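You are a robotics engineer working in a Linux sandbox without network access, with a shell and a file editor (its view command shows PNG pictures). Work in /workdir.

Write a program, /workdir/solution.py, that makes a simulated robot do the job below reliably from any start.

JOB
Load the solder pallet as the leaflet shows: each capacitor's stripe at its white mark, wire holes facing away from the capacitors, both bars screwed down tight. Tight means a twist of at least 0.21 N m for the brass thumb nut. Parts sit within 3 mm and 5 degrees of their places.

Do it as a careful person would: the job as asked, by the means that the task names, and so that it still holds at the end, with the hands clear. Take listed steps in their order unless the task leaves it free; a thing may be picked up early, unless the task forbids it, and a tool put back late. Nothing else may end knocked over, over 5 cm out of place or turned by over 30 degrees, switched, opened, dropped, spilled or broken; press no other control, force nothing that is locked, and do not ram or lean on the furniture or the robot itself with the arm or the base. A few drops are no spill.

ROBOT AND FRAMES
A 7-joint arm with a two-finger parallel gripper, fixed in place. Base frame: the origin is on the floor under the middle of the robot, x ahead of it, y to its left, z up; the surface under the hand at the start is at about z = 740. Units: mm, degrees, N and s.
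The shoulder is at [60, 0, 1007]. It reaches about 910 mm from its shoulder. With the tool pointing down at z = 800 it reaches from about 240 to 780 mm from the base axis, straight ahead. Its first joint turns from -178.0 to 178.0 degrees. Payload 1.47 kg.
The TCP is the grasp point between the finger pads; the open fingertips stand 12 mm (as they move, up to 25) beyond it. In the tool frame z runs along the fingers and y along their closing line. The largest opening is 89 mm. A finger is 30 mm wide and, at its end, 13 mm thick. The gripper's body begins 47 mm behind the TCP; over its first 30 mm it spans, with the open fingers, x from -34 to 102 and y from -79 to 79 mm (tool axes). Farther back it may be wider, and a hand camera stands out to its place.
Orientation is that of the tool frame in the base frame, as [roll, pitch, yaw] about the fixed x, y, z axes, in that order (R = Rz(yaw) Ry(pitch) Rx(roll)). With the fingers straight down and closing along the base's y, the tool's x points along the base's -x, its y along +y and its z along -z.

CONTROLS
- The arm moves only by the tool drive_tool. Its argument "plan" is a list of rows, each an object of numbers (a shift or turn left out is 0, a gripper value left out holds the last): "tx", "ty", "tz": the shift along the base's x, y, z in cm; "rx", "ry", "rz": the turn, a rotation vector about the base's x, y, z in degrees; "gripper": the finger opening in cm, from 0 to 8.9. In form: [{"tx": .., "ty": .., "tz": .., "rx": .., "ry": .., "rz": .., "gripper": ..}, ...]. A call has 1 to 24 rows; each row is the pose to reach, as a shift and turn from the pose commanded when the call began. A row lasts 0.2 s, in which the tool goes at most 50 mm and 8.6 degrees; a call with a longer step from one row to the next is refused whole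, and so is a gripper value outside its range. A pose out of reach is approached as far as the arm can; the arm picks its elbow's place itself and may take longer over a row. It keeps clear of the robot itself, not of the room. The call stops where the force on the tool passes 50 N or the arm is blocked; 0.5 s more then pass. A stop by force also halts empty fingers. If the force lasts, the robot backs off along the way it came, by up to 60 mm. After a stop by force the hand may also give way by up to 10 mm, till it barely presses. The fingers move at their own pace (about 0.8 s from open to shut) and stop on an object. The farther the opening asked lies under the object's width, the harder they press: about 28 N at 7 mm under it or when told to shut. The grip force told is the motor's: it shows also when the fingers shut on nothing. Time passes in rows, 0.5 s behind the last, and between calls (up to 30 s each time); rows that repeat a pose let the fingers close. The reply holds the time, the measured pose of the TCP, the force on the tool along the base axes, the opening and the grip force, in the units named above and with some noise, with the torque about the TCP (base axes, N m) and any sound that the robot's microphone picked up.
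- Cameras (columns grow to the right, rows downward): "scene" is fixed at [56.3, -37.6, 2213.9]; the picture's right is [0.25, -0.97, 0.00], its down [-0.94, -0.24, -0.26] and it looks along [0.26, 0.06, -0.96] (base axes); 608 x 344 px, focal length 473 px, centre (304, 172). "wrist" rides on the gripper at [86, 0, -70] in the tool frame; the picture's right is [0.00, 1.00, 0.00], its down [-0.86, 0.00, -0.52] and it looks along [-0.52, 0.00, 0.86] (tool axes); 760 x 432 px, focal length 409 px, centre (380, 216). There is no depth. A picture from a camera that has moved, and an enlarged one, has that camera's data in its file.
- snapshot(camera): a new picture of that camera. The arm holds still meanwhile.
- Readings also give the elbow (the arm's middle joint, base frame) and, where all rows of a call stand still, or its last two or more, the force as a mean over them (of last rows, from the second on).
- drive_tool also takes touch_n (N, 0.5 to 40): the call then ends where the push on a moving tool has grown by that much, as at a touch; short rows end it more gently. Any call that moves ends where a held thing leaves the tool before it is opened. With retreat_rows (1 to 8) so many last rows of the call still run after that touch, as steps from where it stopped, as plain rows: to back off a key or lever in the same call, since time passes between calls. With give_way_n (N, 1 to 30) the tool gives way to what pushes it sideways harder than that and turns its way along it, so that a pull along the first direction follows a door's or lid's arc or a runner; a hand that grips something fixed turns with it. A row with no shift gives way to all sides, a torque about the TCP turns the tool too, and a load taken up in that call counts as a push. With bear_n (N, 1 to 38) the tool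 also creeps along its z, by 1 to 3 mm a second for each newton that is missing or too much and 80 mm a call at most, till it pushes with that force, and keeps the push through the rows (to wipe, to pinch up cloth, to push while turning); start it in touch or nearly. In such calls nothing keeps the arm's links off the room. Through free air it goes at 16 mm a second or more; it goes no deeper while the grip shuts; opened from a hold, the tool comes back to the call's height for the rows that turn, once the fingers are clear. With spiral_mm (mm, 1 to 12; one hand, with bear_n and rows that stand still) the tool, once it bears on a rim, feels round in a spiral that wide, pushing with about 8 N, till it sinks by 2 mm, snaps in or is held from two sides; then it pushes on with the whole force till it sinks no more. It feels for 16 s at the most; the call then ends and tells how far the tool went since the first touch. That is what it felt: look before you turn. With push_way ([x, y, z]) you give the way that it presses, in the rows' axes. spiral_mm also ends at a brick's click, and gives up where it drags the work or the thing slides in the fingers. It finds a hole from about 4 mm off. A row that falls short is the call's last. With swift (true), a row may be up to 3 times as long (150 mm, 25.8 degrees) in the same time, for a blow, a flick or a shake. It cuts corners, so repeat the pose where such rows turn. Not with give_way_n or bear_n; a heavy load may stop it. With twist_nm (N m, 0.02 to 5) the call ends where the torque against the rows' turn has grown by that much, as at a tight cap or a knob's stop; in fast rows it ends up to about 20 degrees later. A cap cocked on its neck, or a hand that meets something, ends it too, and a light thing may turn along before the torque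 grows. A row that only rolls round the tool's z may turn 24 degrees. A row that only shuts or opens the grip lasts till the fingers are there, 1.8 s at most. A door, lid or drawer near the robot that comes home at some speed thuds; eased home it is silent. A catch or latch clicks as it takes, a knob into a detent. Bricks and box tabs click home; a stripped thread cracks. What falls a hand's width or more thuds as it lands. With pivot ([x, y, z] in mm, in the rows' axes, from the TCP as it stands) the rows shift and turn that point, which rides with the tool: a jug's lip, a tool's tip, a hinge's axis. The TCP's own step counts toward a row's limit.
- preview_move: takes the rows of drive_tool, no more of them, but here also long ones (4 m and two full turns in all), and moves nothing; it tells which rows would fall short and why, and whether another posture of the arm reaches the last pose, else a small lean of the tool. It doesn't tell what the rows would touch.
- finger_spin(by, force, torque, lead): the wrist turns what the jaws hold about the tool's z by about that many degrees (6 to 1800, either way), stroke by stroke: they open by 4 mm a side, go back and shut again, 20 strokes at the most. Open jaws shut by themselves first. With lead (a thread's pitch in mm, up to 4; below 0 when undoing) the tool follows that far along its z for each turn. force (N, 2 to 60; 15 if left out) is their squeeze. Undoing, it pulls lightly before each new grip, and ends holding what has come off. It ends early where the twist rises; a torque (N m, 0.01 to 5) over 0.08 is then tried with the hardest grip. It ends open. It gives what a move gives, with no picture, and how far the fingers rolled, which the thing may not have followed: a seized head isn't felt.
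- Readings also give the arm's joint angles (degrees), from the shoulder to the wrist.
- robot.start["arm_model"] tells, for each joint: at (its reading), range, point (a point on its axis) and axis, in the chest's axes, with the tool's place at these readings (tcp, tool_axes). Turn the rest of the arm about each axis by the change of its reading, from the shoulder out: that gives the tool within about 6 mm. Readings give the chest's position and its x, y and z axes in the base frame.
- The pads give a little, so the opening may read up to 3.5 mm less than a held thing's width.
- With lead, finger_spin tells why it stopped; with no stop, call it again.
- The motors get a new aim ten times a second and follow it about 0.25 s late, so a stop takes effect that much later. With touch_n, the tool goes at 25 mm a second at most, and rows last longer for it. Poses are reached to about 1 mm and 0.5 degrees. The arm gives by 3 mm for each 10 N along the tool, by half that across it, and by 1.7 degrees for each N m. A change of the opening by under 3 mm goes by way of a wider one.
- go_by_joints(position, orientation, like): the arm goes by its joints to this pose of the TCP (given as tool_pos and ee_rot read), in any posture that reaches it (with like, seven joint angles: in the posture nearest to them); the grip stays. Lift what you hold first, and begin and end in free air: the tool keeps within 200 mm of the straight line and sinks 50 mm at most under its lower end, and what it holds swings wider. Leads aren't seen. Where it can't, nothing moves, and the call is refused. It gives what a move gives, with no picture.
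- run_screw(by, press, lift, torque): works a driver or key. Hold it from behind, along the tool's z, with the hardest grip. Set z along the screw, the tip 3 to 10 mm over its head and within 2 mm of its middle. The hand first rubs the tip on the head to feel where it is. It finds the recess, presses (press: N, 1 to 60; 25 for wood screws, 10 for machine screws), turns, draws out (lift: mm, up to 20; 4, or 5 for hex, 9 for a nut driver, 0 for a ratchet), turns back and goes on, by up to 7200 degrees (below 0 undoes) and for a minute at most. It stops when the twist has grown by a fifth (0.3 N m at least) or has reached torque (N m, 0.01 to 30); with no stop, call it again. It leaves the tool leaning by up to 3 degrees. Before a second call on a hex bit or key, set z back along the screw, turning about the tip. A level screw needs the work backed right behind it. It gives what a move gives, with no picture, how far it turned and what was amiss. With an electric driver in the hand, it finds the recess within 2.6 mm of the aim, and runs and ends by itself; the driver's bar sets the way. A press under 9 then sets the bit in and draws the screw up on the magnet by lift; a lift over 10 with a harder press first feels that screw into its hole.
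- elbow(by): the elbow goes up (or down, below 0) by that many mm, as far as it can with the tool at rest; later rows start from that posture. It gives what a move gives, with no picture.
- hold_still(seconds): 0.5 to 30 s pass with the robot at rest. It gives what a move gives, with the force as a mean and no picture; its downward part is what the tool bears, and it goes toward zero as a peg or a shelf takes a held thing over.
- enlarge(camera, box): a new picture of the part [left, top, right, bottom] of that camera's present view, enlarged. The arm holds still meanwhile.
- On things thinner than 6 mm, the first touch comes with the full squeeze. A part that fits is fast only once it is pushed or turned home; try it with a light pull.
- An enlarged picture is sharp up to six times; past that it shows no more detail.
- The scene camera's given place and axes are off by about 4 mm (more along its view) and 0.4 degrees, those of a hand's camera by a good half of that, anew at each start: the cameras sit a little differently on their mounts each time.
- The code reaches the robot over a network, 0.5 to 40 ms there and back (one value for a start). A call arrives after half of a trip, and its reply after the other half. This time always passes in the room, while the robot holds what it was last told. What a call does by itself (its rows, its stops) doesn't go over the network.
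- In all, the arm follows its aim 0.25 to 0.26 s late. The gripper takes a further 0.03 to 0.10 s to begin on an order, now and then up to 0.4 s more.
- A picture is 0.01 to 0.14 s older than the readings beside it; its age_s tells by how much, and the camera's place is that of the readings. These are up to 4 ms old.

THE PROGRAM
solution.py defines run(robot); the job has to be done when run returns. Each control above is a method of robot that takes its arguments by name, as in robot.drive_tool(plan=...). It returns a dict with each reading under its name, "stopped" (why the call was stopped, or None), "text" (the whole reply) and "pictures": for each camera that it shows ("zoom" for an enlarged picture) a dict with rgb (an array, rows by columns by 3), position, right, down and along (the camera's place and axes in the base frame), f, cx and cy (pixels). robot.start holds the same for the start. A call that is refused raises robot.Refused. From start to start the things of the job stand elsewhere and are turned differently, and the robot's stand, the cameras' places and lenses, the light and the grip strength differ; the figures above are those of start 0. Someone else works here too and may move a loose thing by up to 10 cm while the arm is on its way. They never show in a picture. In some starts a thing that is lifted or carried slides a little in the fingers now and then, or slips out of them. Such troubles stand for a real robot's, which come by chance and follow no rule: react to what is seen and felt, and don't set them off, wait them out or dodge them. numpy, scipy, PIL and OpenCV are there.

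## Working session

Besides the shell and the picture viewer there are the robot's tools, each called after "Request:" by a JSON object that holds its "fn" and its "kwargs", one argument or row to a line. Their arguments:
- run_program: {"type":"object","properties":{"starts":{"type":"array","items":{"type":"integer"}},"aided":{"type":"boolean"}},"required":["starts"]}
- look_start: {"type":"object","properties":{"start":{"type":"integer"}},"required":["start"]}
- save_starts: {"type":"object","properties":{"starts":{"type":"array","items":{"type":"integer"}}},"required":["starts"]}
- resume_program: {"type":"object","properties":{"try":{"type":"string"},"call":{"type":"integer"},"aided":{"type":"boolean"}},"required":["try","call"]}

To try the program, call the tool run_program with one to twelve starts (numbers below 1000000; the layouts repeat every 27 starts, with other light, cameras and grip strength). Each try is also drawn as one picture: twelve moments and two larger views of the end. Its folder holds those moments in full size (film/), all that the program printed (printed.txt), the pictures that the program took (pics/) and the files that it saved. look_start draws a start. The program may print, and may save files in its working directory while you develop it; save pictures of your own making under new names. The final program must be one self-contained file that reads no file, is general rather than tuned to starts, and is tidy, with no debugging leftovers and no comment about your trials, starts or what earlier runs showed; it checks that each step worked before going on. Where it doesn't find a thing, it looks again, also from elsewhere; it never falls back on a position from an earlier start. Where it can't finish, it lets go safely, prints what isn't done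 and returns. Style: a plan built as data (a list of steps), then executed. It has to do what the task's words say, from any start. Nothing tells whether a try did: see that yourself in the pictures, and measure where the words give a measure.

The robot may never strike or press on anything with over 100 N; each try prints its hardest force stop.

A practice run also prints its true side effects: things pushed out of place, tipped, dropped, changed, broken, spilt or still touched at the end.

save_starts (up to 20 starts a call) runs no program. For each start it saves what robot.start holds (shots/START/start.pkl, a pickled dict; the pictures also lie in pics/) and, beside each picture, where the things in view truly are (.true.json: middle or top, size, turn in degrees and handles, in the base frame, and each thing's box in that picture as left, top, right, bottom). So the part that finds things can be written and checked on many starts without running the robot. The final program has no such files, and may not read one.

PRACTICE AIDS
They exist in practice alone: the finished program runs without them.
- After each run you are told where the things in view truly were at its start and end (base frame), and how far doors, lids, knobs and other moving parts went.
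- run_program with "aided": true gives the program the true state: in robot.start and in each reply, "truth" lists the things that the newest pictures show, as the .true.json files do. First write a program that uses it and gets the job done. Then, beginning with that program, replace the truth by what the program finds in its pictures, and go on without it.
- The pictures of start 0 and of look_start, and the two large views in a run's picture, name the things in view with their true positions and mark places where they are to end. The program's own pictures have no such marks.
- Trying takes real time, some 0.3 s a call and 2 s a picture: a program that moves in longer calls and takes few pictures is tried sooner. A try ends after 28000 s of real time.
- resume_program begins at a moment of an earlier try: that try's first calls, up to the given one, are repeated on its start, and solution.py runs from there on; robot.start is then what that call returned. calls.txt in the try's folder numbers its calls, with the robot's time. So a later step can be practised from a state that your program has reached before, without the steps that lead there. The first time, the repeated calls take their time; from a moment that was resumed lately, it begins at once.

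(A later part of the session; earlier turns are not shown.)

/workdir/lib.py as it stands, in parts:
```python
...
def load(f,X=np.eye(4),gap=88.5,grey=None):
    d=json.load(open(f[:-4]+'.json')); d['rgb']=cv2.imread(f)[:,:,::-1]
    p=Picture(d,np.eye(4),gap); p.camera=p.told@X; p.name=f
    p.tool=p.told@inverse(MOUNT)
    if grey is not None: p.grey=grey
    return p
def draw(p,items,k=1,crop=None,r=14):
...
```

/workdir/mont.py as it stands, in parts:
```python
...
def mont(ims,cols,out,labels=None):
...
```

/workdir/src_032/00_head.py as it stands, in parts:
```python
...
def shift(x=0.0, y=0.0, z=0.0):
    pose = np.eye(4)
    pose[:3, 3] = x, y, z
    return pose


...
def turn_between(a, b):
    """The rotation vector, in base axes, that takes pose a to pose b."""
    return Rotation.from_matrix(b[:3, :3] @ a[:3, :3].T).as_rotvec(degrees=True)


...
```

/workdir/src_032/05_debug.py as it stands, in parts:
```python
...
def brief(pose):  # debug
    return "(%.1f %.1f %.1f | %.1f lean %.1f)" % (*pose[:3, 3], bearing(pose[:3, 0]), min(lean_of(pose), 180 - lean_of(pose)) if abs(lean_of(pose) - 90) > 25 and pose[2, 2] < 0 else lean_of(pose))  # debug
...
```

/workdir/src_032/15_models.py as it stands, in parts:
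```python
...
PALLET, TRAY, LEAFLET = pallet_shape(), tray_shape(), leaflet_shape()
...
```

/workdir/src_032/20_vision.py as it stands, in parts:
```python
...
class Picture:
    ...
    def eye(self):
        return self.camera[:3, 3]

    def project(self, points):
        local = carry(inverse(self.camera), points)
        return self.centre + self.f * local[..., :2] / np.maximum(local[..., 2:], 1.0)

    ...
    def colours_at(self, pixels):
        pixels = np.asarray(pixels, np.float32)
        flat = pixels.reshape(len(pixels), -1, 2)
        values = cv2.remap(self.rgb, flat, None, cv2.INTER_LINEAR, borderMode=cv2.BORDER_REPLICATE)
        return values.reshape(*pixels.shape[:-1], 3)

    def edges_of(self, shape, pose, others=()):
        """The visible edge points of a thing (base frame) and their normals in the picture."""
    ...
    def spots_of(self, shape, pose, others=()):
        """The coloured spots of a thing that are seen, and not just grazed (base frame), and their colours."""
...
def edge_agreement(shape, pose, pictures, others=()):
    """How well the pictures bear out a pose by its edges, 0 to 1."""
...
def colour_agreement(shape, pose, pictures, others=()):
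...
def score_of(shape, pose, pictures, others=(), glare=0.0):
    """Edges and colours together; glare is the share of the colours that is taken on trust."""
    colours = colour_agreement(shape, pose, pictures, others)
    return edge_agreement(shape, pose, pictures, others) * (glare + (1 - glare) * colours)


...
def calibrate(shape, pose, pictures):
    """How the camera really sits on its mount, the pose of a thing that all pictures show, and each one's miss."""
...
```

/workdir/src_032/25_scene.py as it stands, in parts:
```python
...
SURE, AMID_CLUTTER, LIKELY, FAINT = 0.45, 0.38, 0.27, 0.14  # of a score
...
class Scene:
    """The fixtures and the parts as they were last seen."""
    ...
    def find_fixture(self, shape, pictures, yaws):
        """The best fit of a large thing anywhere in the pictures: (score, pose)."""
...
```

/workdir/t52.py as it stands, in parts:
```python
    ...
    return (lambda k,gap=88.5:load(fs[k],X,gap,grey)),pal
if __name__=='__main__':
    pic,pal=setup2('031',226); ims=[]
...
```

View /workdir/runs/032_start236/film.png

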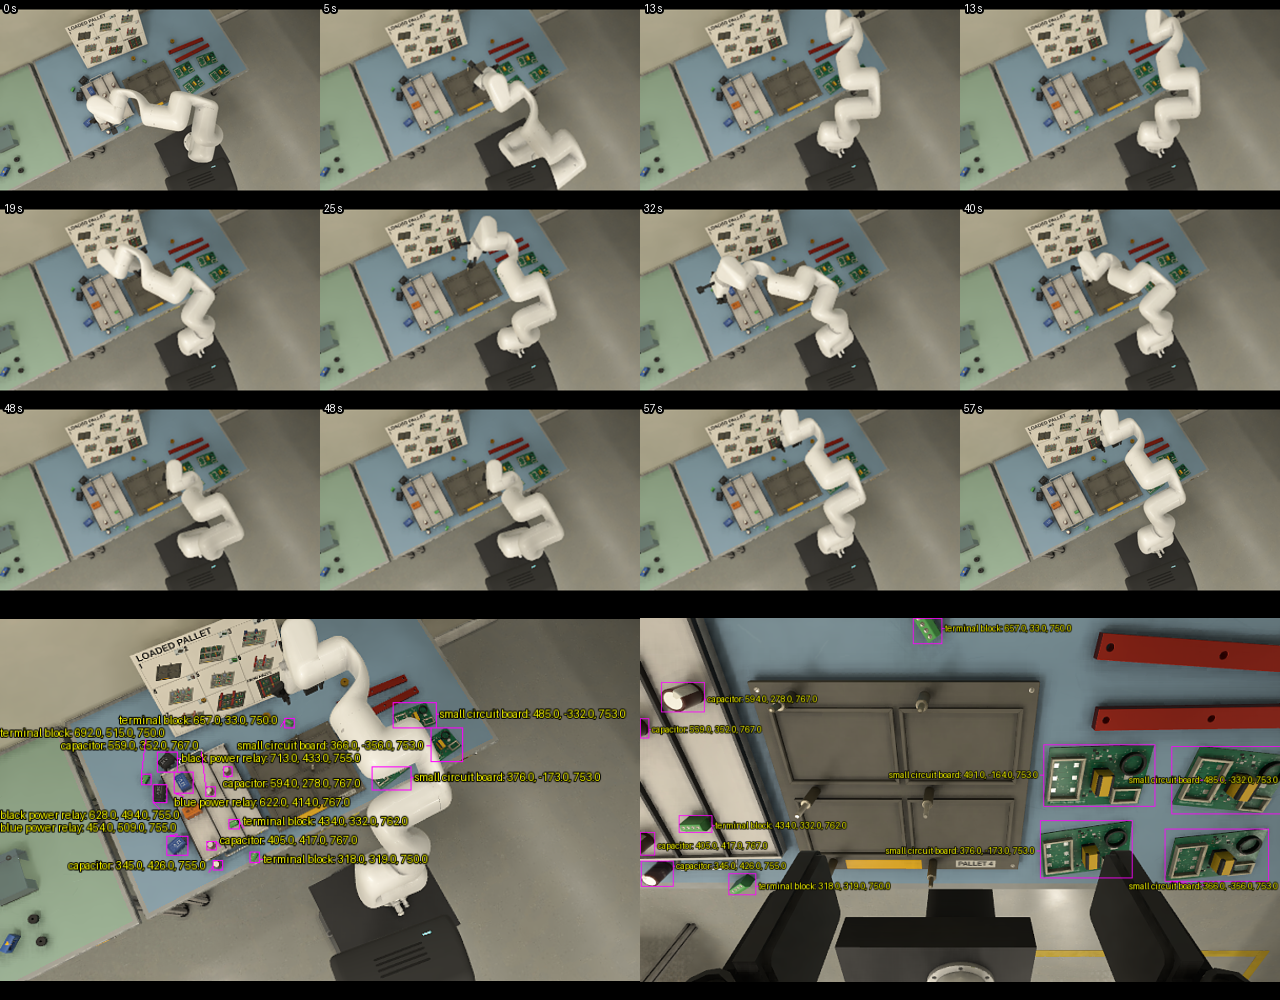

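```bash
cd /workdir && cat lib.py; grep -n "def calibrate" -A55 src/2*.py | cut -c1-140; sed -n 120,160p src/25_scene.py; cat runs/032_start236/pics/004_wrist.json
```

```text
import numpy as np,cv2,json,glob,sys,time
__name__,_n='__offline__',__name__
for f in sorted(glob.glob('src/*.py')): exec(compile(open(f).read(),f,'exec'))
__name__=_n
from mont import mont
MOUNT=np.eye(4); MOUNT[:3,:3]=np.array([[0,1,0],[-.855,0,-.518],[-.518,0,.855]]).T; MOUNT[:3,3]=[85.5,0,-70]
def load(f,X=np.eye(4),gap=88.5,grey=None):
    d=json.load(open(f[:-4]+'.json')); d['rgb']=cv2.imread(f)[:,:,::-1]
    p=Picture(d,np.eye(4),gap); p.camera=p.told@X; p.name=f
    p.tool=p.told@inverse(MOUNT)
    if grey is not None: p.grey=grey
    return p
def draw(p,items,k=1,crop=None,r=14):
    im=cv2.imread(p.name) if hasattr(p,'name') else p.rgb[:,:,::-1].astype(np.uint8)
    im=cv2.resize(im,None,fx=k,fy=k,interpolation=cv2.INTER_CUBIC); al=[np.zeros((0,2))]
    for sh,T in items:
        P,_=p.edges_of(sh,T); uv=(p.project(P)+.5)*k-.5; al.append(uv)
        for u,v in uv: cv2.circle(im,(int(u*16),int(v*16)),r,(255,0,255),-1,cv2.LINE_AA,4)
    if crop and len(np.vstack(al)):
        al=np.vstack(al); a=np.maximum(al.min(0)-crop,0).astype(int); b=(al.max(0)+crop).astype(int); im=im[a[1]:b[1],a[0]:b[0]]
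    return im
def truth(s): return json.load(open(f'shots/{s%27}/pics/000_scene.true.json'))['things']
STARTS=(0,1,3,6,7,15,17,22,24,37,40,48)
def files(s,kind='wrist',run='009'): return sorted(glob.glob(f'runs/{run}_start{s}/pics/*{kind}.png'))
def agreement(*a): return edge_agreement(*a),colour_agreement(*a)
src/20_vision.py:233:def calibrate(shape, pose, pictures):
src/20_vision.py-234-    """How the camera really sits on its mount, the pose of a thing that all pictures show, and each one's miss."""
src/20_vision.py-235-    def poses(values):
src/20_vision.py-236-        return shift(*values[:3]) @ spin(values[3:6]), shift(*values[6:8]) @ pose @ turn("z", values[8])
src/20_vision.py-237-
src/20_vision.py-238-    def misses(values):
src/20_vision.py-239-        mount, thing = poses(values)
src/20_vision.py-240-        for picture, camera in zip(pictures, cameras):
src/20_vision.py-241-            picture.camera = camera @ mount
src/20_vision.py-242-        return [((picture.project(carry(thing, points)) - pixels) / scale).ravel() / np.sqrt(len(points))
src/20_vision.py-243-                for picture, (points, pixels, scale) in zip(pictures, seen)]
src/20_vision.py-244-
src/20_vision.py-245-    def residuals(values):
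src/20_vision.py-246-        weighted = [miss / doubt for miss, doubt in zip(misses(values), doubts)]
src/20_vision.py-247-        return np.concatenate([values[:6] / [3, 3, 3, 0.25, 0.25, 0.25], *weighted])
src/20_vision.py-248-
src/20_vision.py-249-    values, cameras = np.zeros(9), [picture.camera for picture in pictures]
src/20_vision.py-250-    for radius in (14, 0):
src/20_vision.py-251-        seen, doubts = [], np.ones(len(pictures))
src/20_vision.py-252-        for picture in pictures:
src/20_vision.py-253-            fitted = poses(values)[1]
src/20_vision.py-254-            if radius:
src/20_vision.py-255-                fitted = search(shape, [shift(z=z) @ fitted for z in (-3, 0, 3)], picture, radius, 1.2)[0][1]
src/20_vision.py-256-            for reach in (2.5, 1.5):
src/20_vision.py-257-                fitted = refine(shape, fitted, [picture], (3, 3, 3, 0.5, 0.5, 0.7), reach=reach)
src/20_vision.py-258-            points = picture.edges_of(shape, fitted)[0][::5]
src/20_vision.py-259-            seen.append((carry(inverse(fitted), points), picture.project(points), picture.scale(points)[:, None]))
src/20_vision.py-260-        for _ in range(4):
src/20_vision.py-261-            values = least_squares(residuals, values).x
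src/20_vision.py-262-            doubts = np.hypot(0.2, 0.6 * np.array([norm(miss) for miss in misses(values)]))
src/20_vision.py-263-    return *poses(values), [norm(miss) for miss in misses(values)]
src/20_vision.py-264-
src/20_vision.py-265-
src/20_vision.py-266-def stripe_in(picture, pose):
src/20_vision.py-267-    """Finds both edges of the stripe on an upright capacitor's rim: (their contrast, the pose turned to suit)."""
src/20_vision.py-268-    rings = np.array([circle(0, 0, radius, 30, 720) for radius in (8.9, 9.3, 9.7)])
src/20_vision.py-269-    light = picture.colours_at(picture.project(carry(pose, rings)))[..., 1:].mean((0, 2))
src/20_vision.py-270-    slope = gaussian_filter1d(np.log(light + 0.2 * picture.grey.mean()), 4, order=1, mode="wrap")
src/20_vision.py-271-    rising, falling = np.roll(slope, STRIPE_WIDTH), -np.roll(slope, -STRIPE_WIDTH)
src/20_vision.py-272-    contrast = np.minimum(rising, falling)
src/20_vision.py-273-    near = contrast.argmax() + np.arange(-10, 11)
src/20_vision.py-274-    middle = np.mean([near[edge[near % 720].argmax()] for edge in (rising, falling)])
src/20_vision.py-275-    return 10 * float(contrast.max()), pose @ turn("z", middle / 2 + 90)
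                thing.pose = pose @ inverse(old) @ thing.pose
        self.add_fixture(shape, pose)

    def extend_mat(self, pictures):
        """Adds what the pictures show of the mat to its outline."""
        pallet = carry(self.fixtures[PALLET], PALLET.vertices)[:, :2]
        points = [self.mat.points[self.mat.vertices] if self.mat else pallet]
        for picture in pictures:
            like = likeness(picture.rgb[::3, ::3], "mat", picture.grey)
            like = cv2.morphologyEx(like, cv2.MORPH_OPEN, np.ones((7, 7)))
            points.append(picture.on_level(3 * np.argwhere(like > 0.5)[:, ::-1], TABLE_Z)[:, :2])
        self.mat = ConvexHull(np.vstack(points))

    def inland(self, points):
        """How far points lie inside the mat's outline."""
        return -(points[..., :2] @ self.mat.equations[:, :2].T + self.mat.equations[:, 2]).max(-1)

    def drawn_inland(self, point, depth):
        """The point, moved as far as it takes to lie so deep inside the mat's outline."""
        for *normal, offset in self.mat.equations:
            point = point - max(0, depth + point[:2] @ normal + offset) * np.append(normal, 0)
        return point

    def find_fixture(self, shape, pictures, yaws):
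        """The best fit of a large thing anywhere in the pictures: (score, pose)."""
        others, found, fits = [body for body in self.fixtures.items() if body[0] is not shape], [], []
        for picture in pictures:
            for column in (0.25, 0.5, 0.75):
                middle = picture.on_level(np.array(picture.rgb.shape[1::-1]) * [column, 0.45], TABLE_Z)
                poses = [shift(*middle) @ turn("z", yaw) for yaw in yaws]
                found += [(*item, picture) for item in search(shape, poses, picture, 150, 3.5, others)]
        for _, pose, picture in sorted(found, key=lambda item: -item[0])[:8]:
            for radius, grain in ((50, 3), (12, 1.5)):
                poses = [pose @ turn("z", step * grain / 2) for step in range(-3, 4)]
                pose = best_of([(-9, pose), *search(shape, poses, picture, radius, grain, others)])[1]
            pose = refine(shape, pose, pictures, reach=4, others=others)
            taken = np.vstack([SHOULDER, *(carry(other, body.spots) for body, other in others)]) * [1, 1, 0]
            if not shape.hides(carry(inverse(pose), taken), np.array([0, 0, 1e5])).any():
                fits.append((score_of(shape, pose, pictures, others), pose))
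        return best_of(fits)

{"position": [439.0, -2.0, 1219.7], "right": [0.0003, -1.0, -0.0033], "down": [-1.0, -0.0003, 0.0008], "along": [-0.0008, 0.0033, -1.0], "f": 408.7, "cx": 380.0, "cy": 216.0, "age_s": 0.048}
```

```bash
cd /workdir && cat mont.py; python - <<'E'
from mont import mont
import glob
from PIL import Image
fs=sorted(glob.glob('runs/032_start236/pics/0*_wrist.png'))[1:]
import numpy as np
mont([np.array(Image.open(f).convert('RGB').resize((570,324))) for f in fs],3,'view/m236.png',[f[-13:-10] for f in fs])
E
```

```text
import sys,cv2,numpy as np
def mont(ims,cols,out,labels=None):
    h=max(i.shape[0] for i in ims);w=max(i.shape[1] for i in ims)
    rows=(len(ims)+cols-1)//cols
    M=np.zeros((rows*h,cols*w,3),np.uint8)
    for k,i in enumerate(ims):
        i=i.copy()
        if labels: cv2.putText(i,str(labels[k]),(3,16),0,0.55,(0,0,255),2)
        M[k//cols*h:k//cols*h+i.shape[0],k%cols*w:k%cols*w+i.shape[1]]=i
    cv2.imwrite(out,M)
```

```bash
cd /workdir && cat > t54.py <<'E'
"""replay find_pallet + calibration offline: t54.py RUN START"""
import sys
from lib import *
def pics(run,s):
    fs=sorted(glob.glob(f'runs/{run}_start{s}/pics/*_wrist.png'))[1:12]
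    return [load(f) for f in fs]
if __name__=='__main__':
    run,s=sys.argv[1:3]
    P=pics(run,s); p=P[0]; sc=Scene()
    p.grey=np.percentile(p.rgb.mean(2),35)*np.array([1.07,1.02,.91])
    for yaws in (range(-99,-80,3),range(0,360,4)):
        sco,pose=sc.find_fixture(PALLET,[p],yaws)
        spots,colours=p.spots_of(PALLET,pose); g=p.colours_at(p.project(spots[colours=='grey'])); p.grey=np.median(g,0)
        print(sco,brief(pose),score_of(PALLET,pose,[p]),edge_agreement(PALLET,pose,[p]),colour_agreement(PALLET,pose,[p]),p.grey)
        if score_of(PALLET,pose,[p])>SURE: break
    for q in P: q.grey=p.grey
    mont([cv2.resize(draw(q,[(PALLET,pose)]),(570,324)) for q in P],3,'view/m236.png',[q.name[-13:-10] for q in P])
    show=[q for q in P[1:] if len(q.edges_of(PALLET,pose)[0])>250]
    m,pl,mi=calibrate(PALLET,pose,show)
    print(m[:3,3],turn_between(np.eye(4),m),brief(pl),np.round(mi,2))
E
export OMP_NUM_THREADS=1 OPENBLAS_NUM_THREADS=1; python t54.py 032 236
```

```text
0.6916350143688834 (479.7 67.4 740.0 | -89.9 lean 0.0) 0.688790840269547 0.688790840269547 1.0 [100.14155  94.01335  78.84217]
[-1.76349134  3.10049888 -2.85889589] [-0.04214452  0.00022352  0.05370909] (476.5 69.2 740.0 | -90.0 lean 0.0) [0.37 3.89 0.37 0.36 0.2  0.28 0.2  0.17]
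```

View /workdir/view/m236.png

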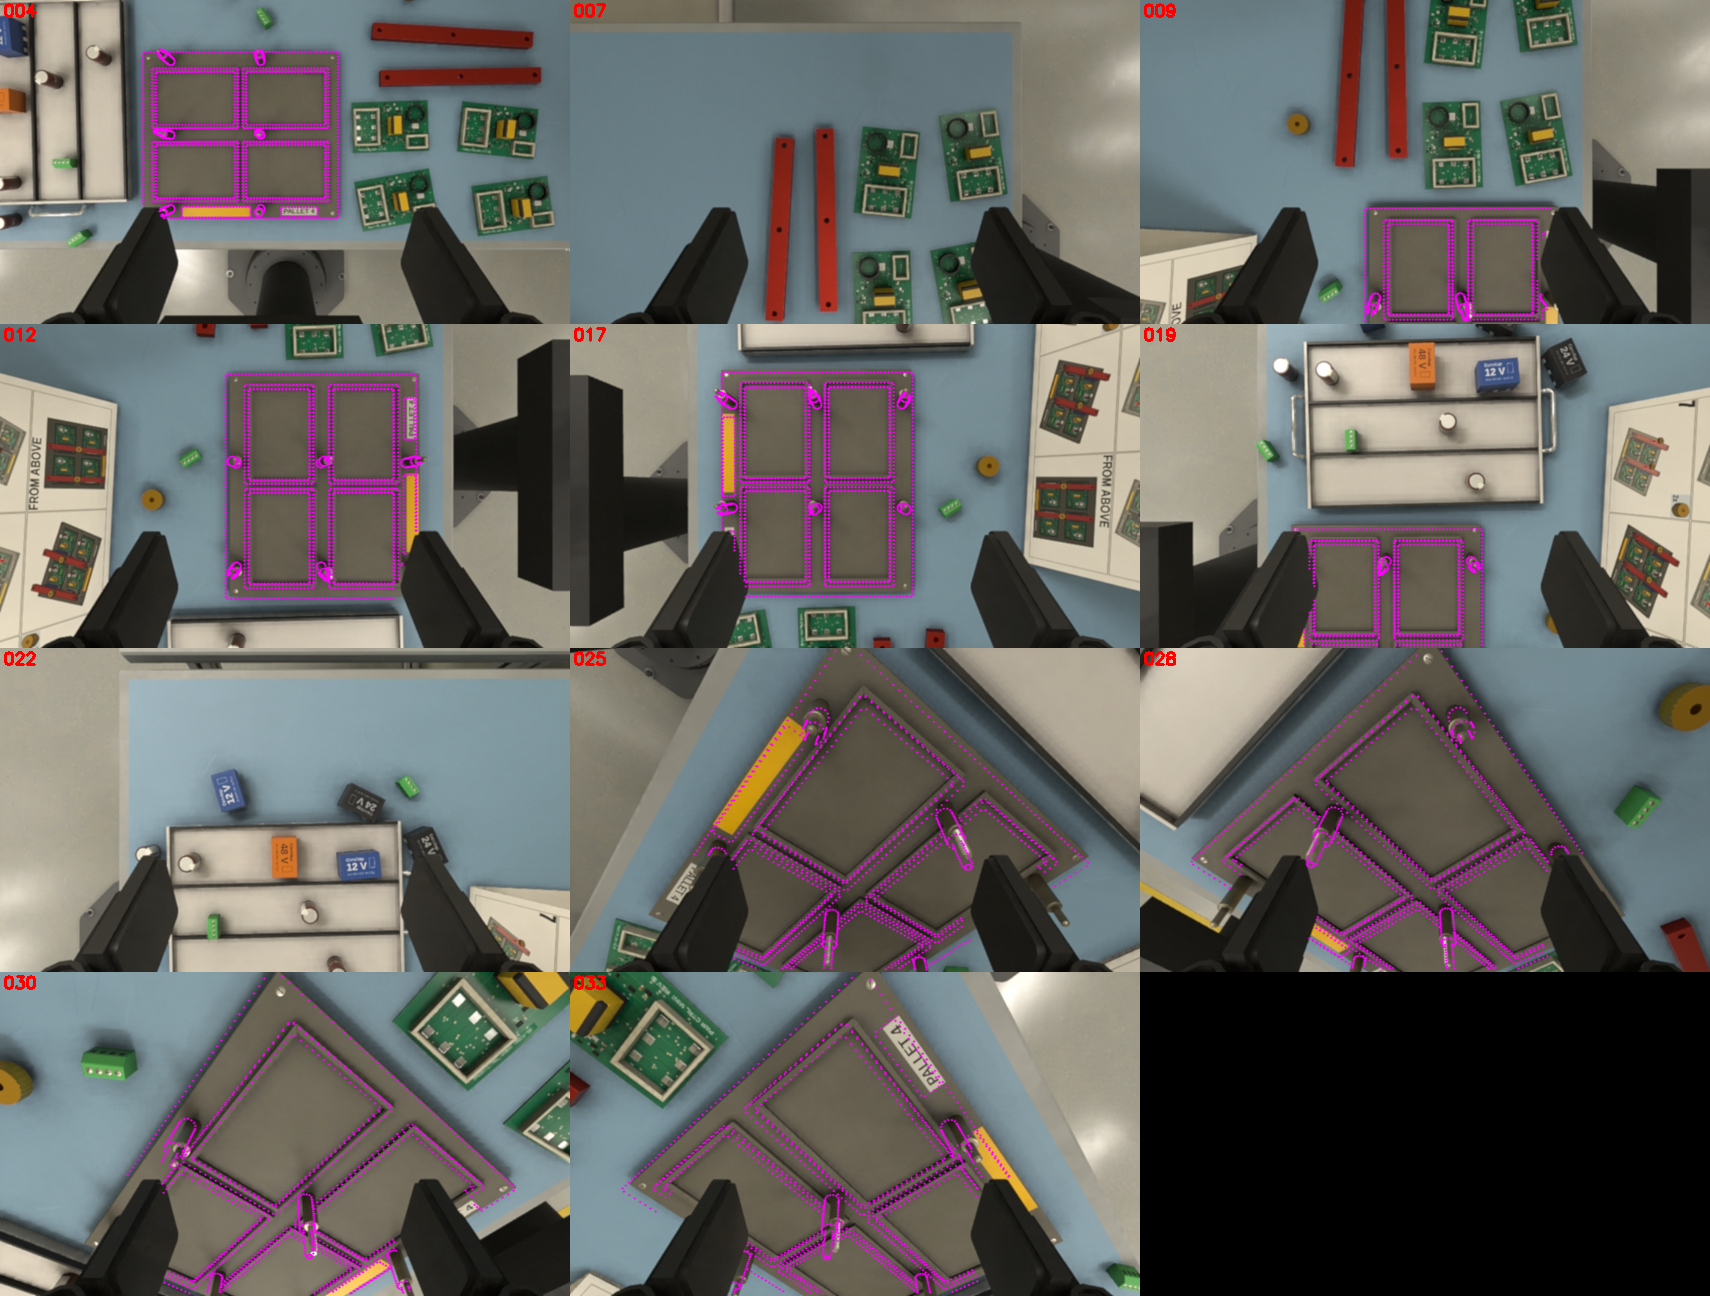

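```bash
cd /workdir && cat > t55.py <<'E'
"""sensitivity of the calibration: t55.py RUN START N"""
import sys
from t54 import *
run,s,n=sys.argv[1:4]
P=pics(run,s); p=P[0]; sc=Scene()
p.grey=np.percentile(p.rgb.mean(2),35)*np.array([1.07,1.02,.91])
sco,pose=sc.find_fixture(PALLET,[p],range(-99,-80,3))
spots,colours=p.spots_of(PALLET,pose); g=p.colours_at(p.project(spots[colours=='grey'])); p.grey=np.median(g,0)
for q in P: q.grey=p.grey
rng=np.random.default_rng(0)
for i in range(int(n)):
    off=rng.normal(0,.8,3)
    for q in P: q.camera=shift(*-off)@q.told
    show=[q for q in P[1:] if len(q.edges_of(PALLET,pose)[0])>250]
    t=time.time(); m,pl,mi=calibrate(PALLET,pose,show)
    print(off.round(1),m[:3,3].round(1),turn_between(np.eye(4),m).round(2),brief(pl),np.round(mi,2),round(time.time()-t,1))
E
export OMP_NUM_THREADS=1 OPENBLAS_NUM_THREADS=1; python t55.py 032 236 14; sed -n 1,232p src/20_vision.py
```

```text
[ 0.1 -0.1  0.5] [-0.2  3.5 -1. ] [-0.09 -0.31  0.06] (479.5 68.8 740.0 | -90.0 lean 0.0) [1.62 1.83 0.89 0.53 2.88 2.89 0.92 3.16] 4.0
[ 0.1 -0.4  0.3] [-0.8  2.1 -3. ] [-0.17  0.11  0.03] (478.3 69.6 740.0 | -89.9 lean 0.0) [0.57 0.54 0.3  0.31 1.49 0.36 2.34 0.53] 4.0
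[ 1.   0.8 -0.6] [-1.7  2.4 -2.1] [-0.13 -0.01  0.05] (475.4 68.4 740.0 | -90.0 lean 0.0) [0.41 0.3  0.29 0.39 0.19 0.3  0.16 0.09] 3.9
[-1.  -0.5  0. ] [-1.8  3.1 -2.9] [-0.04  0.    0.06] (477.5 69.7 740.0 | -90.0 lean 0.0) [0.37 3.87 0.36 0.35 0.2  0.27 0.2  0.18] 3.8
[-1.9 -0.2 -1. ] [-1.7  2.  -1.6] [-0.18 -0.02  0.05] (478.3 69.3 740.0 | -90.0 lean 0.0) [0.41 0.31 0.24 0.37 0.19 0.27 0.2  0.09] 3.5
[-0.6 -0.4 -0.3] [-1.7  2.7 -2.4] [-0.1  -0.01  0.04] (477.1 69.6 740.0 | -90.0 lean 0.0) [0.4  0.29 0.34 0.37 0.2  0.31 0.14 0.1 ] 3.7
[ 0.3  0.8 -0.1] [-1.7  2.9 -2.6] [-0.08 -0.01  0.05] (476.1 68.3 740.0 | -90.0 lean 0.0) [0.42 0.29 0.34 0.39 0.21 0.33 0.14 0.11] 3.5
[ 1.1 -0.5  0.3] [-1.9  3.9 -3.1] [-0.15  0.15  0.04] (476.4 68.2 740.0 | -89.9 lean 0.0) [1.93 2.41 0.38 0.25 0.88 1.28 1.82 0.65] 3.3
[ 0.7  0.1 -0.6] [-1.7  2.4 -2. ] [-0.13 -0.01  0.05] (475.7 69.1 740.0 | -90.0 lean 0.0) [0.41 0.3  0.29 0.4  0.19 0.3  0.16 0.08] 3.3
[-0.7 -0.4  0.2] [-1.7  3.2 -2.9] [-0.05 -0.01  0.04] (477.2 69.5 740.0 | -90.0 lean 0.0) [0.4  0.3  0.39 0.38 0.22 0.35 0.14 0.13] 3.4
[-0.8 -0.2 -0.1] [-1.8  2.9 -2.5] [-0.08 -0.01  0.04] (477.3 69.3 740.0 | -90.0 lean 0.0) [0.4  0.29 0.35 0.38 0.21 0.32 0.14 0.1 ] 3.4
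[0.4 0.2 0.3] [-1.   1.8 -3.2] [-0.2   0.12  0.02] (477.9 69.0 740.0 | -89.9 lean 0.0) [0.64 0.66 0.29 0.28 1.58 0.21 3.   0.33] 3.5
[-0.5 -0.1  0.6] [-1.8  3.6 -3.4] [ 0.01 -0.01  0.04] (477.0 69.3 740.0 | -90.0 lean 0.0) [0.42 0.31 0.46 0.39 0.25 0.38 0.15 0.17] 3.6
[ 1.2 -1.   1.2] [-1.7  4.2 -4.1] [ 0.08 -0.01  0.07] (475.3 70.2 740.0 | -90.0 lean 0.0) [0.53 3.89 0.52 0.41 0.29 0.4  0.22 0.24] 3.5


def finger_shape(gap):
    shape = Shape(50, -99)
    for side in (-1, 1):
        shape.box(0, side * (gap / 2 + 7.5), 33, 14.5, -45, fingertip(gap) + 0.5, False)
        shape.box(0, side * (gap / 2 + 16), 36, 30, -45, fingertip(gap) - 33, False)
    return shape


class Picture:
    """A picture with its camera's pose, and the hand as it stood when it was taken."""

    def __init__(self, data, tool, gap):
        self.rgb = cv2.GaussianBlur(np.asarray(data["rgb"], np.float32), (0, 0), 0.6)
        self.f, self.centre = data["f"], np.array([data["cx"], data["cy"]]) - 0.5
        self.told = shift(*data["position"])
        self.told[:3, :3] = Rotation.from_matrix(np.stack([data["right"], data["down"], data["along"]], 1)).as_matrix()
        self.reading, self.fingers = tool, finger_shape(gap)
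        self.camera, self.tool = self.told, tool
        self.grey = np.full(3, 110.0)

    @property
    def eye(self):
        return self.camera[:3, 3]

    def project(self, points):
        local = carry(inverse(self.camera), points)
        return self.centre + self.f * local[..., :2] / np.maximum(local[..., 2:], 1.0)

    def on_level(self, pixels, z):
        """The points at height z that these pixels show."""
        flat = (np.asarray(pixels, float) - self.centre) / self.f
        rays = np.concatenate([flat, np.ones_like(flat[..., :1])], -1) @ self.camera[:3, :3].T
        return self.eye + rays * (z - self.eye[2]) / rays[..., 2:]

    def scale(self, points):
        """Pixels for each mm at these points."""
        return self.f / np.maximum((np.asarray(points) - self.eye) @ self.camera[:3, 2], 1.0)

    def shows(self, points, others=()):
        """Which points lie in the picture, hidden by neither the fingers nor the other things."""
        if others is None:
            return np.ones(len(points), bool)
        pixels = self.project(points)
        seen = ((pixels > 3) & (pixels < np.array(self.rgb.shape[1::-1]) - 4)).all(1)
        for shape, pose in [(self.fingers, self.tool), *others]:
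            back = inverse(pose)
            seen[seen] = ~shape.hides(carry(back, points[seen]), carry(back, self.eye), 0.3)
        return seen

    def clear_of(self, others):
        """A mask of the picture without the fingers and the other things."""
        mask = np.ones(self.rgb.shape[:2], np.float32)
        for shape, pose in [(self.fingers, self.tool), *others]:
            for solid in (solid for solid in shape.solids if solid[:, 2].max() > shape.deck):
                pixels = self.project(carry(pose, solid)).clip(-2e4, 2e4)
                cv2.fillConvexPoly(mask, cv2.convexHull(np.rint(pixels).astype(np.int32)), 0)
        return cv2.erode(mask, np.ones((3, 3)))

    def colours_at(self, pixels):
        pixels = np.asarray(pixels, np.float32)
        flat = pixels.reshape(len(pixels), -1, 2)
        values = cv2.remap(self.rgb, flat, None, cv2.INTER_LINEAR, borderMode=cv2.BORDER_REPLICATE)
        return values.reshape(*pixels.shape[:-1], 3)

    def edges_of(self, shape, pose, others=()):
        """The visible edge points of a thing (base frame) and their normals in the picture."""
        eye = carry(inverse(pose), self.eye)
        points, tangents = shape.edges_from(eye)
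        keep = ~shape.hides(points, eye)
        points, tangents = carry(pose, points[keep]), tangents[keep] @ pose[:3, :3].T
        along = self.project(points + tangents) - self.project(points)
        keep = self.shows(points, others) & (np.linalg.norm(along, axis=1) > 0.3 * self.scale(points))
        return points[keep], unit(along[keep])[:, ::-1] * [-1, 1]

    def spots_of(self, shape, pose, others=()):
        """The coloured spots of a thing that are seen, and not just grazed (base frame), and their colours."""
        eye = carry(inverse(pose), self.eye)
        keep = ~shape.hides(shape.spots + 2 * unit(eye - shape.spots), eye, 0.5)
        points, colours = carry(pose, shape.spots[keep]), shape.colours[keep]
        keep = self.shows(points, others)
        return points[keep], colours[keep]


def steps_across(picture, points, normals, reach):
    """For each edge point the four plainest colour steps along its normal: offsets (mm), strengths."""
    scale = picture.scale(points)
    stride = max(0.7, reach * float(np.median(scale)) / 18)
    half = int(reach * np.median(scale) / stride) + 4
    offsets = np.arange(-half, half + 1) * stride
    along = np.clip(0.4 * scale, 1.0, 3.0)[:, None] * normals[:, ::-1] * [-1, 1]
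    across = picture.project(points)[:, None] + offsets[:, None] * normals[:, None]
    profile = picture.colours_at(across[:, :, None] + np.linspace(-1, 1, 5)[:, None] * along[:, None, None]).mean(2)
    step = np.linalg.norm(profile[:, 2:] - profile[:, :-2], axis=2) / (2 * min(stride, 1.5))
    step /= profile[:, 1:-1].mean(2) + 0.5 * picture.grey.mean()
    before, peak, after = step[:, :-2], step[:, 1:-1], step[:, 2:]
    place = offsets[2:-2] + stride * (0.5 * (after - before) / (2 * peak - before - after + 1e-9)).clip(-1, 1)
    strength = np.where((peak >= before) & (peak > after), peak ** 2 / (peak ** 2 + 0.035 ** 2), 0)
    best = np.argsort(-strength, 1)[:, :4]
    return np.take_along_axis(place, best, 1) / scale[:, None], np.take_along_axis(strength, best, 1)


def sight_normals(picture, points, normals):
    """The directions in the room in which a shift of a point moves it along its normal in the picture."""
    flat = (picture.project(points) - picture.centre) / picture.f
    return np.column_stack([normals, -(normals * flat).sum(1)]) @ picture.camera[:3, :3].T


def solve_steps(jacobian, offsets, strengths, start, spread, widths):
    """The change of the unknowns that lays the edges on the colour steps, narrowing in on them."""
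    change = np.zeros(len(spread))
    prior = np.diag(1 / np.maximum(spread, 1e-4) ** 2)
    for width in widths:
        misses = offsets - (jacobian @ change)[:, None]
        weights = strengths * np.exp(-0.5 * (misses / width) ** 2)
        weights /= weights.sum(1, keepdims=True) + 0.25
        weighted = jacobian.T / (8 * width ** 2)
        change += np.linalg.solve((weighted * weights.sum(1)) @ jacobian + prior,
                                  weighted @ (weights * misses).sum(1) - prior @ (start + change))
    return change


FLAT = (5, 5, 0, 0, 0, 10)
FREE = (5, 5, 5, 10, 10, 10)


def refine(shape, pose, pictures, spread=FLAT, axes=np.eye(3), reach=2.0, others=()):
    """Fits a pose to the edges; spread tells how far it may shift along and turn about the axes."""
    spread, total = np.array(spread, float), np.zeros(6)
    for reach in (reach, reach / 2, reach / 3):
        pivot = carry(pose, shape.middle)
        rows, finest = [], 0.12
        for picture in pictures:
            points, normals = picture.edges_of(shape, pose, others)
            if len(points) >= 8:
                sight = sight_normals(picture, points, normals)
                jacobian = np.hstack([sight @ axes, np.radians(np.cross(points - pivot, sight) @ axes)])
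                rows.append((jacobian, *steps_across(picture, points, normals, reach)))
                finest = max(finest, 0.8 / picture.scale(pivot))
        if not rows:
            break
        widths = np.geomspace(max(reach / 2, finest), max(reach / 5, finest), 8)
        change = solve_steps(*map(np.vstack, zip(*rows)), total, spread, widths)
        pose = shift(*axes @ change[:3]) @ turned_about(pose, pivot, axes @ change[3:])
        total += change
    return pose


def edge_agreement(shape, pose, pictures, others=()):
    """How well the pictures bear out a pose by its edges, 0 to 1."""
    edges = []
    for picture in pictures:
        points, normals = picture.edges_of(shape, pose, others)
        if len(points):
            width = np.maximum(0.4, 1.1 / picture.scale(points))[:, None]
            offsets, strengths = steps_across(picture, points, normals, 1.5 * float(width.mean()))
            edges.extend((strengths * np.exp(-0.5 * (offsets / width) ** 2)).max(1))
    return float(np.mean(edges)) if len(edges) > 15 else 0.0


def colour_agreement(shape, pose, pictures, others=()):
    spots = []
    for picture in pictures:
        points, colours = picture.spots_of(shape, pose, others)
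        for colour in set(colours):
            spots.extend(likeness(picture.colours_at(picture.project(points[colours == colour])), colour, picture.grey))
    return float(np.mean(spots)) if len(spots) > 3 else 0.0


def score_of(shape, pose, pictures, others=(), glare=0.0):
    """Edges and colours together; glare is the share of the colours that is taken on trust."""
    colours = colour_agreement(shape, pose, pictures, others)
    return edge_agreement(shape, pose, pictures, others) * (glare + (1 - glare) * colours)


def slide(shape, poses, picture, radius, grain, others=()):
    """Slides each pose up to radius over the picture, in steps of about grain, to where it matches best."""
    middle = carry(poses[0], shape.middle)
    zoom = min(1.0, 1 / (grain * picture.scale(middle)))
    span = int(radius * picture.scale(middle) * zoom) + 1
    outline = picture.project(np.vstack([carry(pose, np.vstack([shape.points, shape.spots])) for pose in poses]))
    size = np.array(picture.rgb.shape[1::-1])
    corner = np.floor(np.maximum(outline.min(0), -size) * zoom).astype(int) - span - 4
    extent = np.ceil(np.minimum(outline.max(0), 2 * size) * zoom).astype(int) + span + 5 - corner
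    if extent.min() < 2 * span + 2:
        return [(0.0, None)] * len(poses)
    warp = np.array([[zoom, 0, -corner[0]], [0, zoom, -corner[1]]], float)
    smooth = cv2.GaussianBlur(picture.rgb, (0, 0), 0.4 / zoom) if zoom < 0.8 else picture.rgb
    rgb = cv2.warpAffine(smooth, warp, tuple(map(int, extent)), borderMode=cv2.BORDER_REPLICATE)
    inside = cv2.warpAffine(picture.clear_of(others), warp, tuple(map(int, extent)))
    dx, dy = (cv2.Sobel(rgb, -1, *order) / 8 for order in ((1, 0), (0, 1)))
    light = (rgb.mean(2) + 0.5 * picture.grey.mean()) ** 2
    xx, xy, yy = ((a * b).sum(2) / light for a, b in ((dx, dx), (dx, dy), (dy, dy)))
    maps = {}
    for way in range(12):
        c, s = np.cos(way * np.pi / 12), np.sin(way * np.pi / 12)
        share = (c * c * xx + 2 * c * s * xy + s * s * yy) / (xx + yy + 1e-9)
        strength = (share ** 4 * (xx + yy) / (xx + yy + 0.05 ** 2)).astype(np.float32)
        maps[way] = (strength - 0.6 * cv2.GaussianBlur(strength, (0, 0), 3)) * inside
    for colour in set(shape.colours):
        maps[colour] = likeness(rgb, colour, picture.grey) * inside

    def summed(points, keys):
        total, count = np.zeros((2 * span + 1,) * 2, np.float32), 1e-9
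        for (u, v), key in zip(np.rint(picture.project(points) * zoom).astype(int) - corner - span, keys):
            if 0 <= u < extent[0] - 2 * span and 0 <= v < extent[1] - 2 * span:
                total += maps[key][v:v + 2 * span + 1, u:u + 2 * span + 1]
                count += 1
        return total / count

    def matched(pose):
        points, normals = picture.edges_of(shape, pose, None)
        if len(points) < 12:
            return 0.0, None
        few = slice(None, None, len(points) // 300 + 1)
        ways = np.rint(np.arctan2(normals[:, 1], normals[:, 0]) * 12 / np.pi).astype(int) % 12
        scores = summed(points[few], ways[few]) + 0.5 * summed(*picture.spots_of(shape, pose, None))
        v, u = np.unravel_index(scores.argmax(), scores.shape)
        middle = carry(pose, shape.middle)
        moved = picture.on_level(picture.project(middle) + np.array([u - span, v - span]) / zoom, middle[2])
        return float(scores[v, u]), shift(*moved - middle) @ pose

    return [matched(pose) for pose in poses]


def search(shape, poses, picture, radius, grain, others=(), keep=1):
    """The few poses that match best once they are slid: (score, pose)."""
    found = [item for item in slide(shape, poses, picture, radius, grain, others) if item[1] is not None]
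    return sorted(found, key=lambda item: -item[0])[:keep]
```

View /workdir/runs/032_start232/film.png

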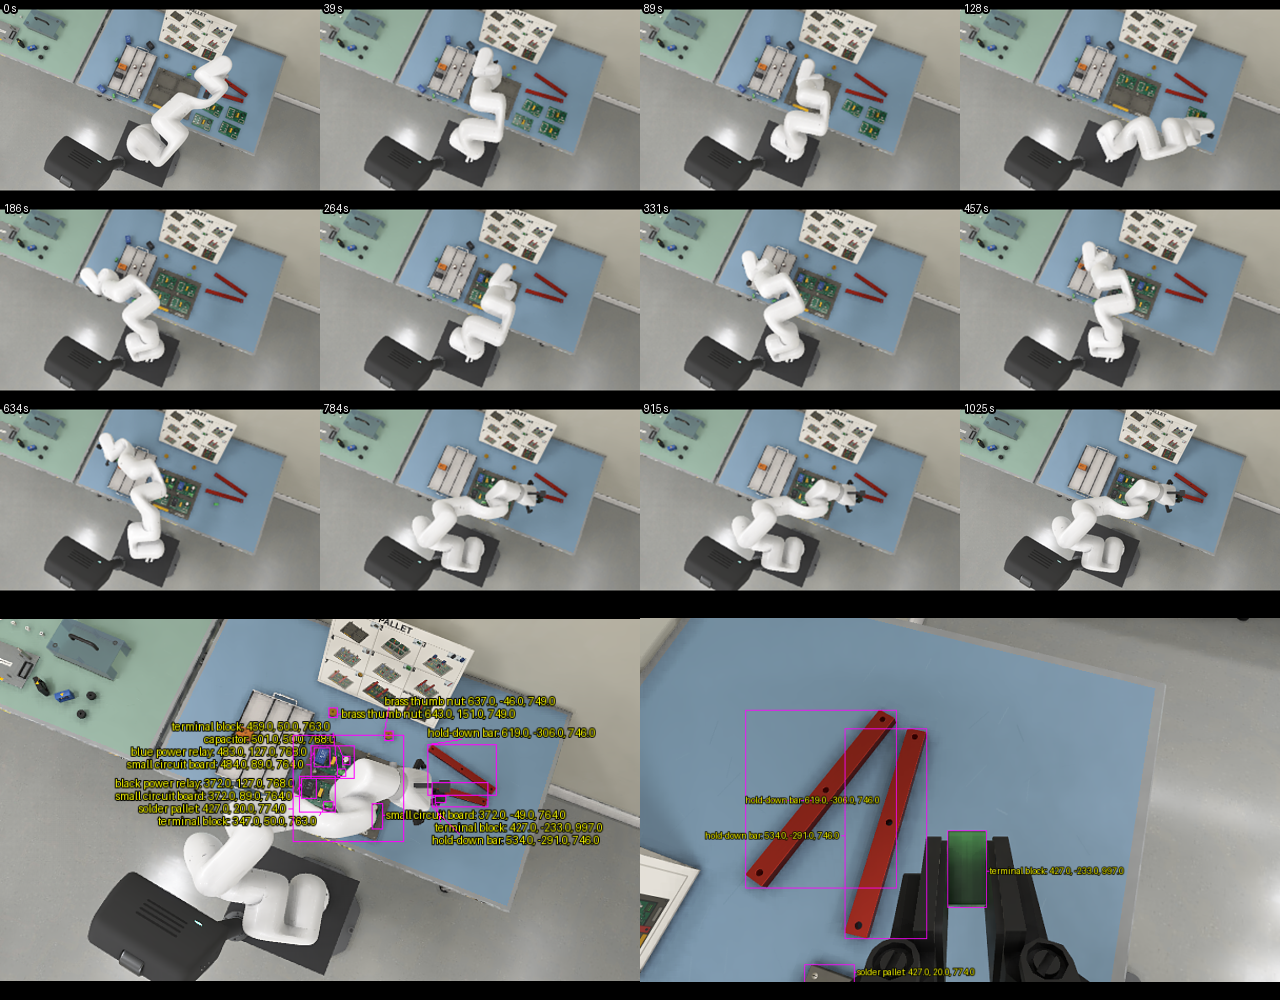

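```bash
cd /workdir && export OMP_NUM_THREADS=1 OPENBLAS_NUM_THREADS=1; python t55.py 032 232 4; cat t49.py t51.py; python t49.py 032 | head -60
```

```text
[ 0.1 -0.1  0.5] [-2.   1.1  0.2] [ 0.35 -0.12 -0.02] (427.0 21.0 740.0 | -90.0 lean 0.0) [0.27 0.2  0.34 0.22 0.19 0.2  0.28 0.47] 3.3
[ 0.1 -0.4  0.3] [-2.   0.9  0.4] [ 0.33 -0.13 -0.02] (427.1 21.3 740.0 | -90.0 lean 0.0) [0.27 0.19 0.32 0.21 0.17 0.18 0.25 0.47] 3.4
[ 1.   0.8 -0.6] [-2.   0.   1.4] [ 0.22 -0.13 -0.02] (426.1 20.1 740.0 | -90.0 lean 0.0) [0.27 0.19 0.26 0.19 0.12 0.12 0.15 0.45] 3.4
[-1.  -0.5  0. ] [-2.   0.6  0.7] [ 0.29 -0.13 -0.02] (428.2 21.3 740.0 | -90.0 lean 0.0) [0.27 0.18 0.3  0.19 0.14 0.16 0.21 0.46] 3.5
# recoveries of a run without a log: the last picture before each look round
import sys,glob,json,cv2,numpy as np
from mont import mont
run=sys.argv[1]; ims=[]; labs=[]
for d in sorted(glob.glob(f'runs/{run}_start*')):
    s=int(d.split('start')[1]); fs=sorted(glob.glob(d+'/pics/*.json'),key=lambda f:int(f.split('/')[-1].split('_')[0]))[2:]
    J=[json.load(open(f)) for f in fs]
    wide=['wrist' in f and j['along'][2]<-0.995 and abs(j['position'][2]-1070)<8 for f,j in zip(fs,J)]
    ev=[i for i in range(12,len(fs)) if wide[i] and not wide[i-1]]
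    print(s,len(ev),ev)
    for i in ev:
        ims.append(cv2.resize(cv2.imread(fs[i-1][:-5]+'.png'),(300,170),interpolation=cv2.INTER_AREA)); labs.append(f'{s}:{i}')
mont(ims,6,'view/a.png',labs)
import sys,glob,json,cv2,numpy as np
from mont import mont
d=f'runs/{sys.argv[1]}_start{sys.argv[2]}'
fs=sorted(glob.glob(d+'/pics/*.png'),key=lambda f:int(f.split('/')[-1].split('_')[0]))[2:]
ks=range(int(sys.argv[3]),int(sys.argv[4]))
mont([cv2.resize(cv2.imread(fs[k]),(270,153),interpolation=cv2.INTER_AREA) for k in ks],7,'view/a.png',list(ks))
231 0 []
232 1 [76]
233 2 [22, 130]
234 0 []
235 0 []
236 0 []
237 0 []
238 1 [68]
239 2 [13, 80]
240 4 [39, 58, 128, 137]
241 1 [76]
246 1 [67]
```

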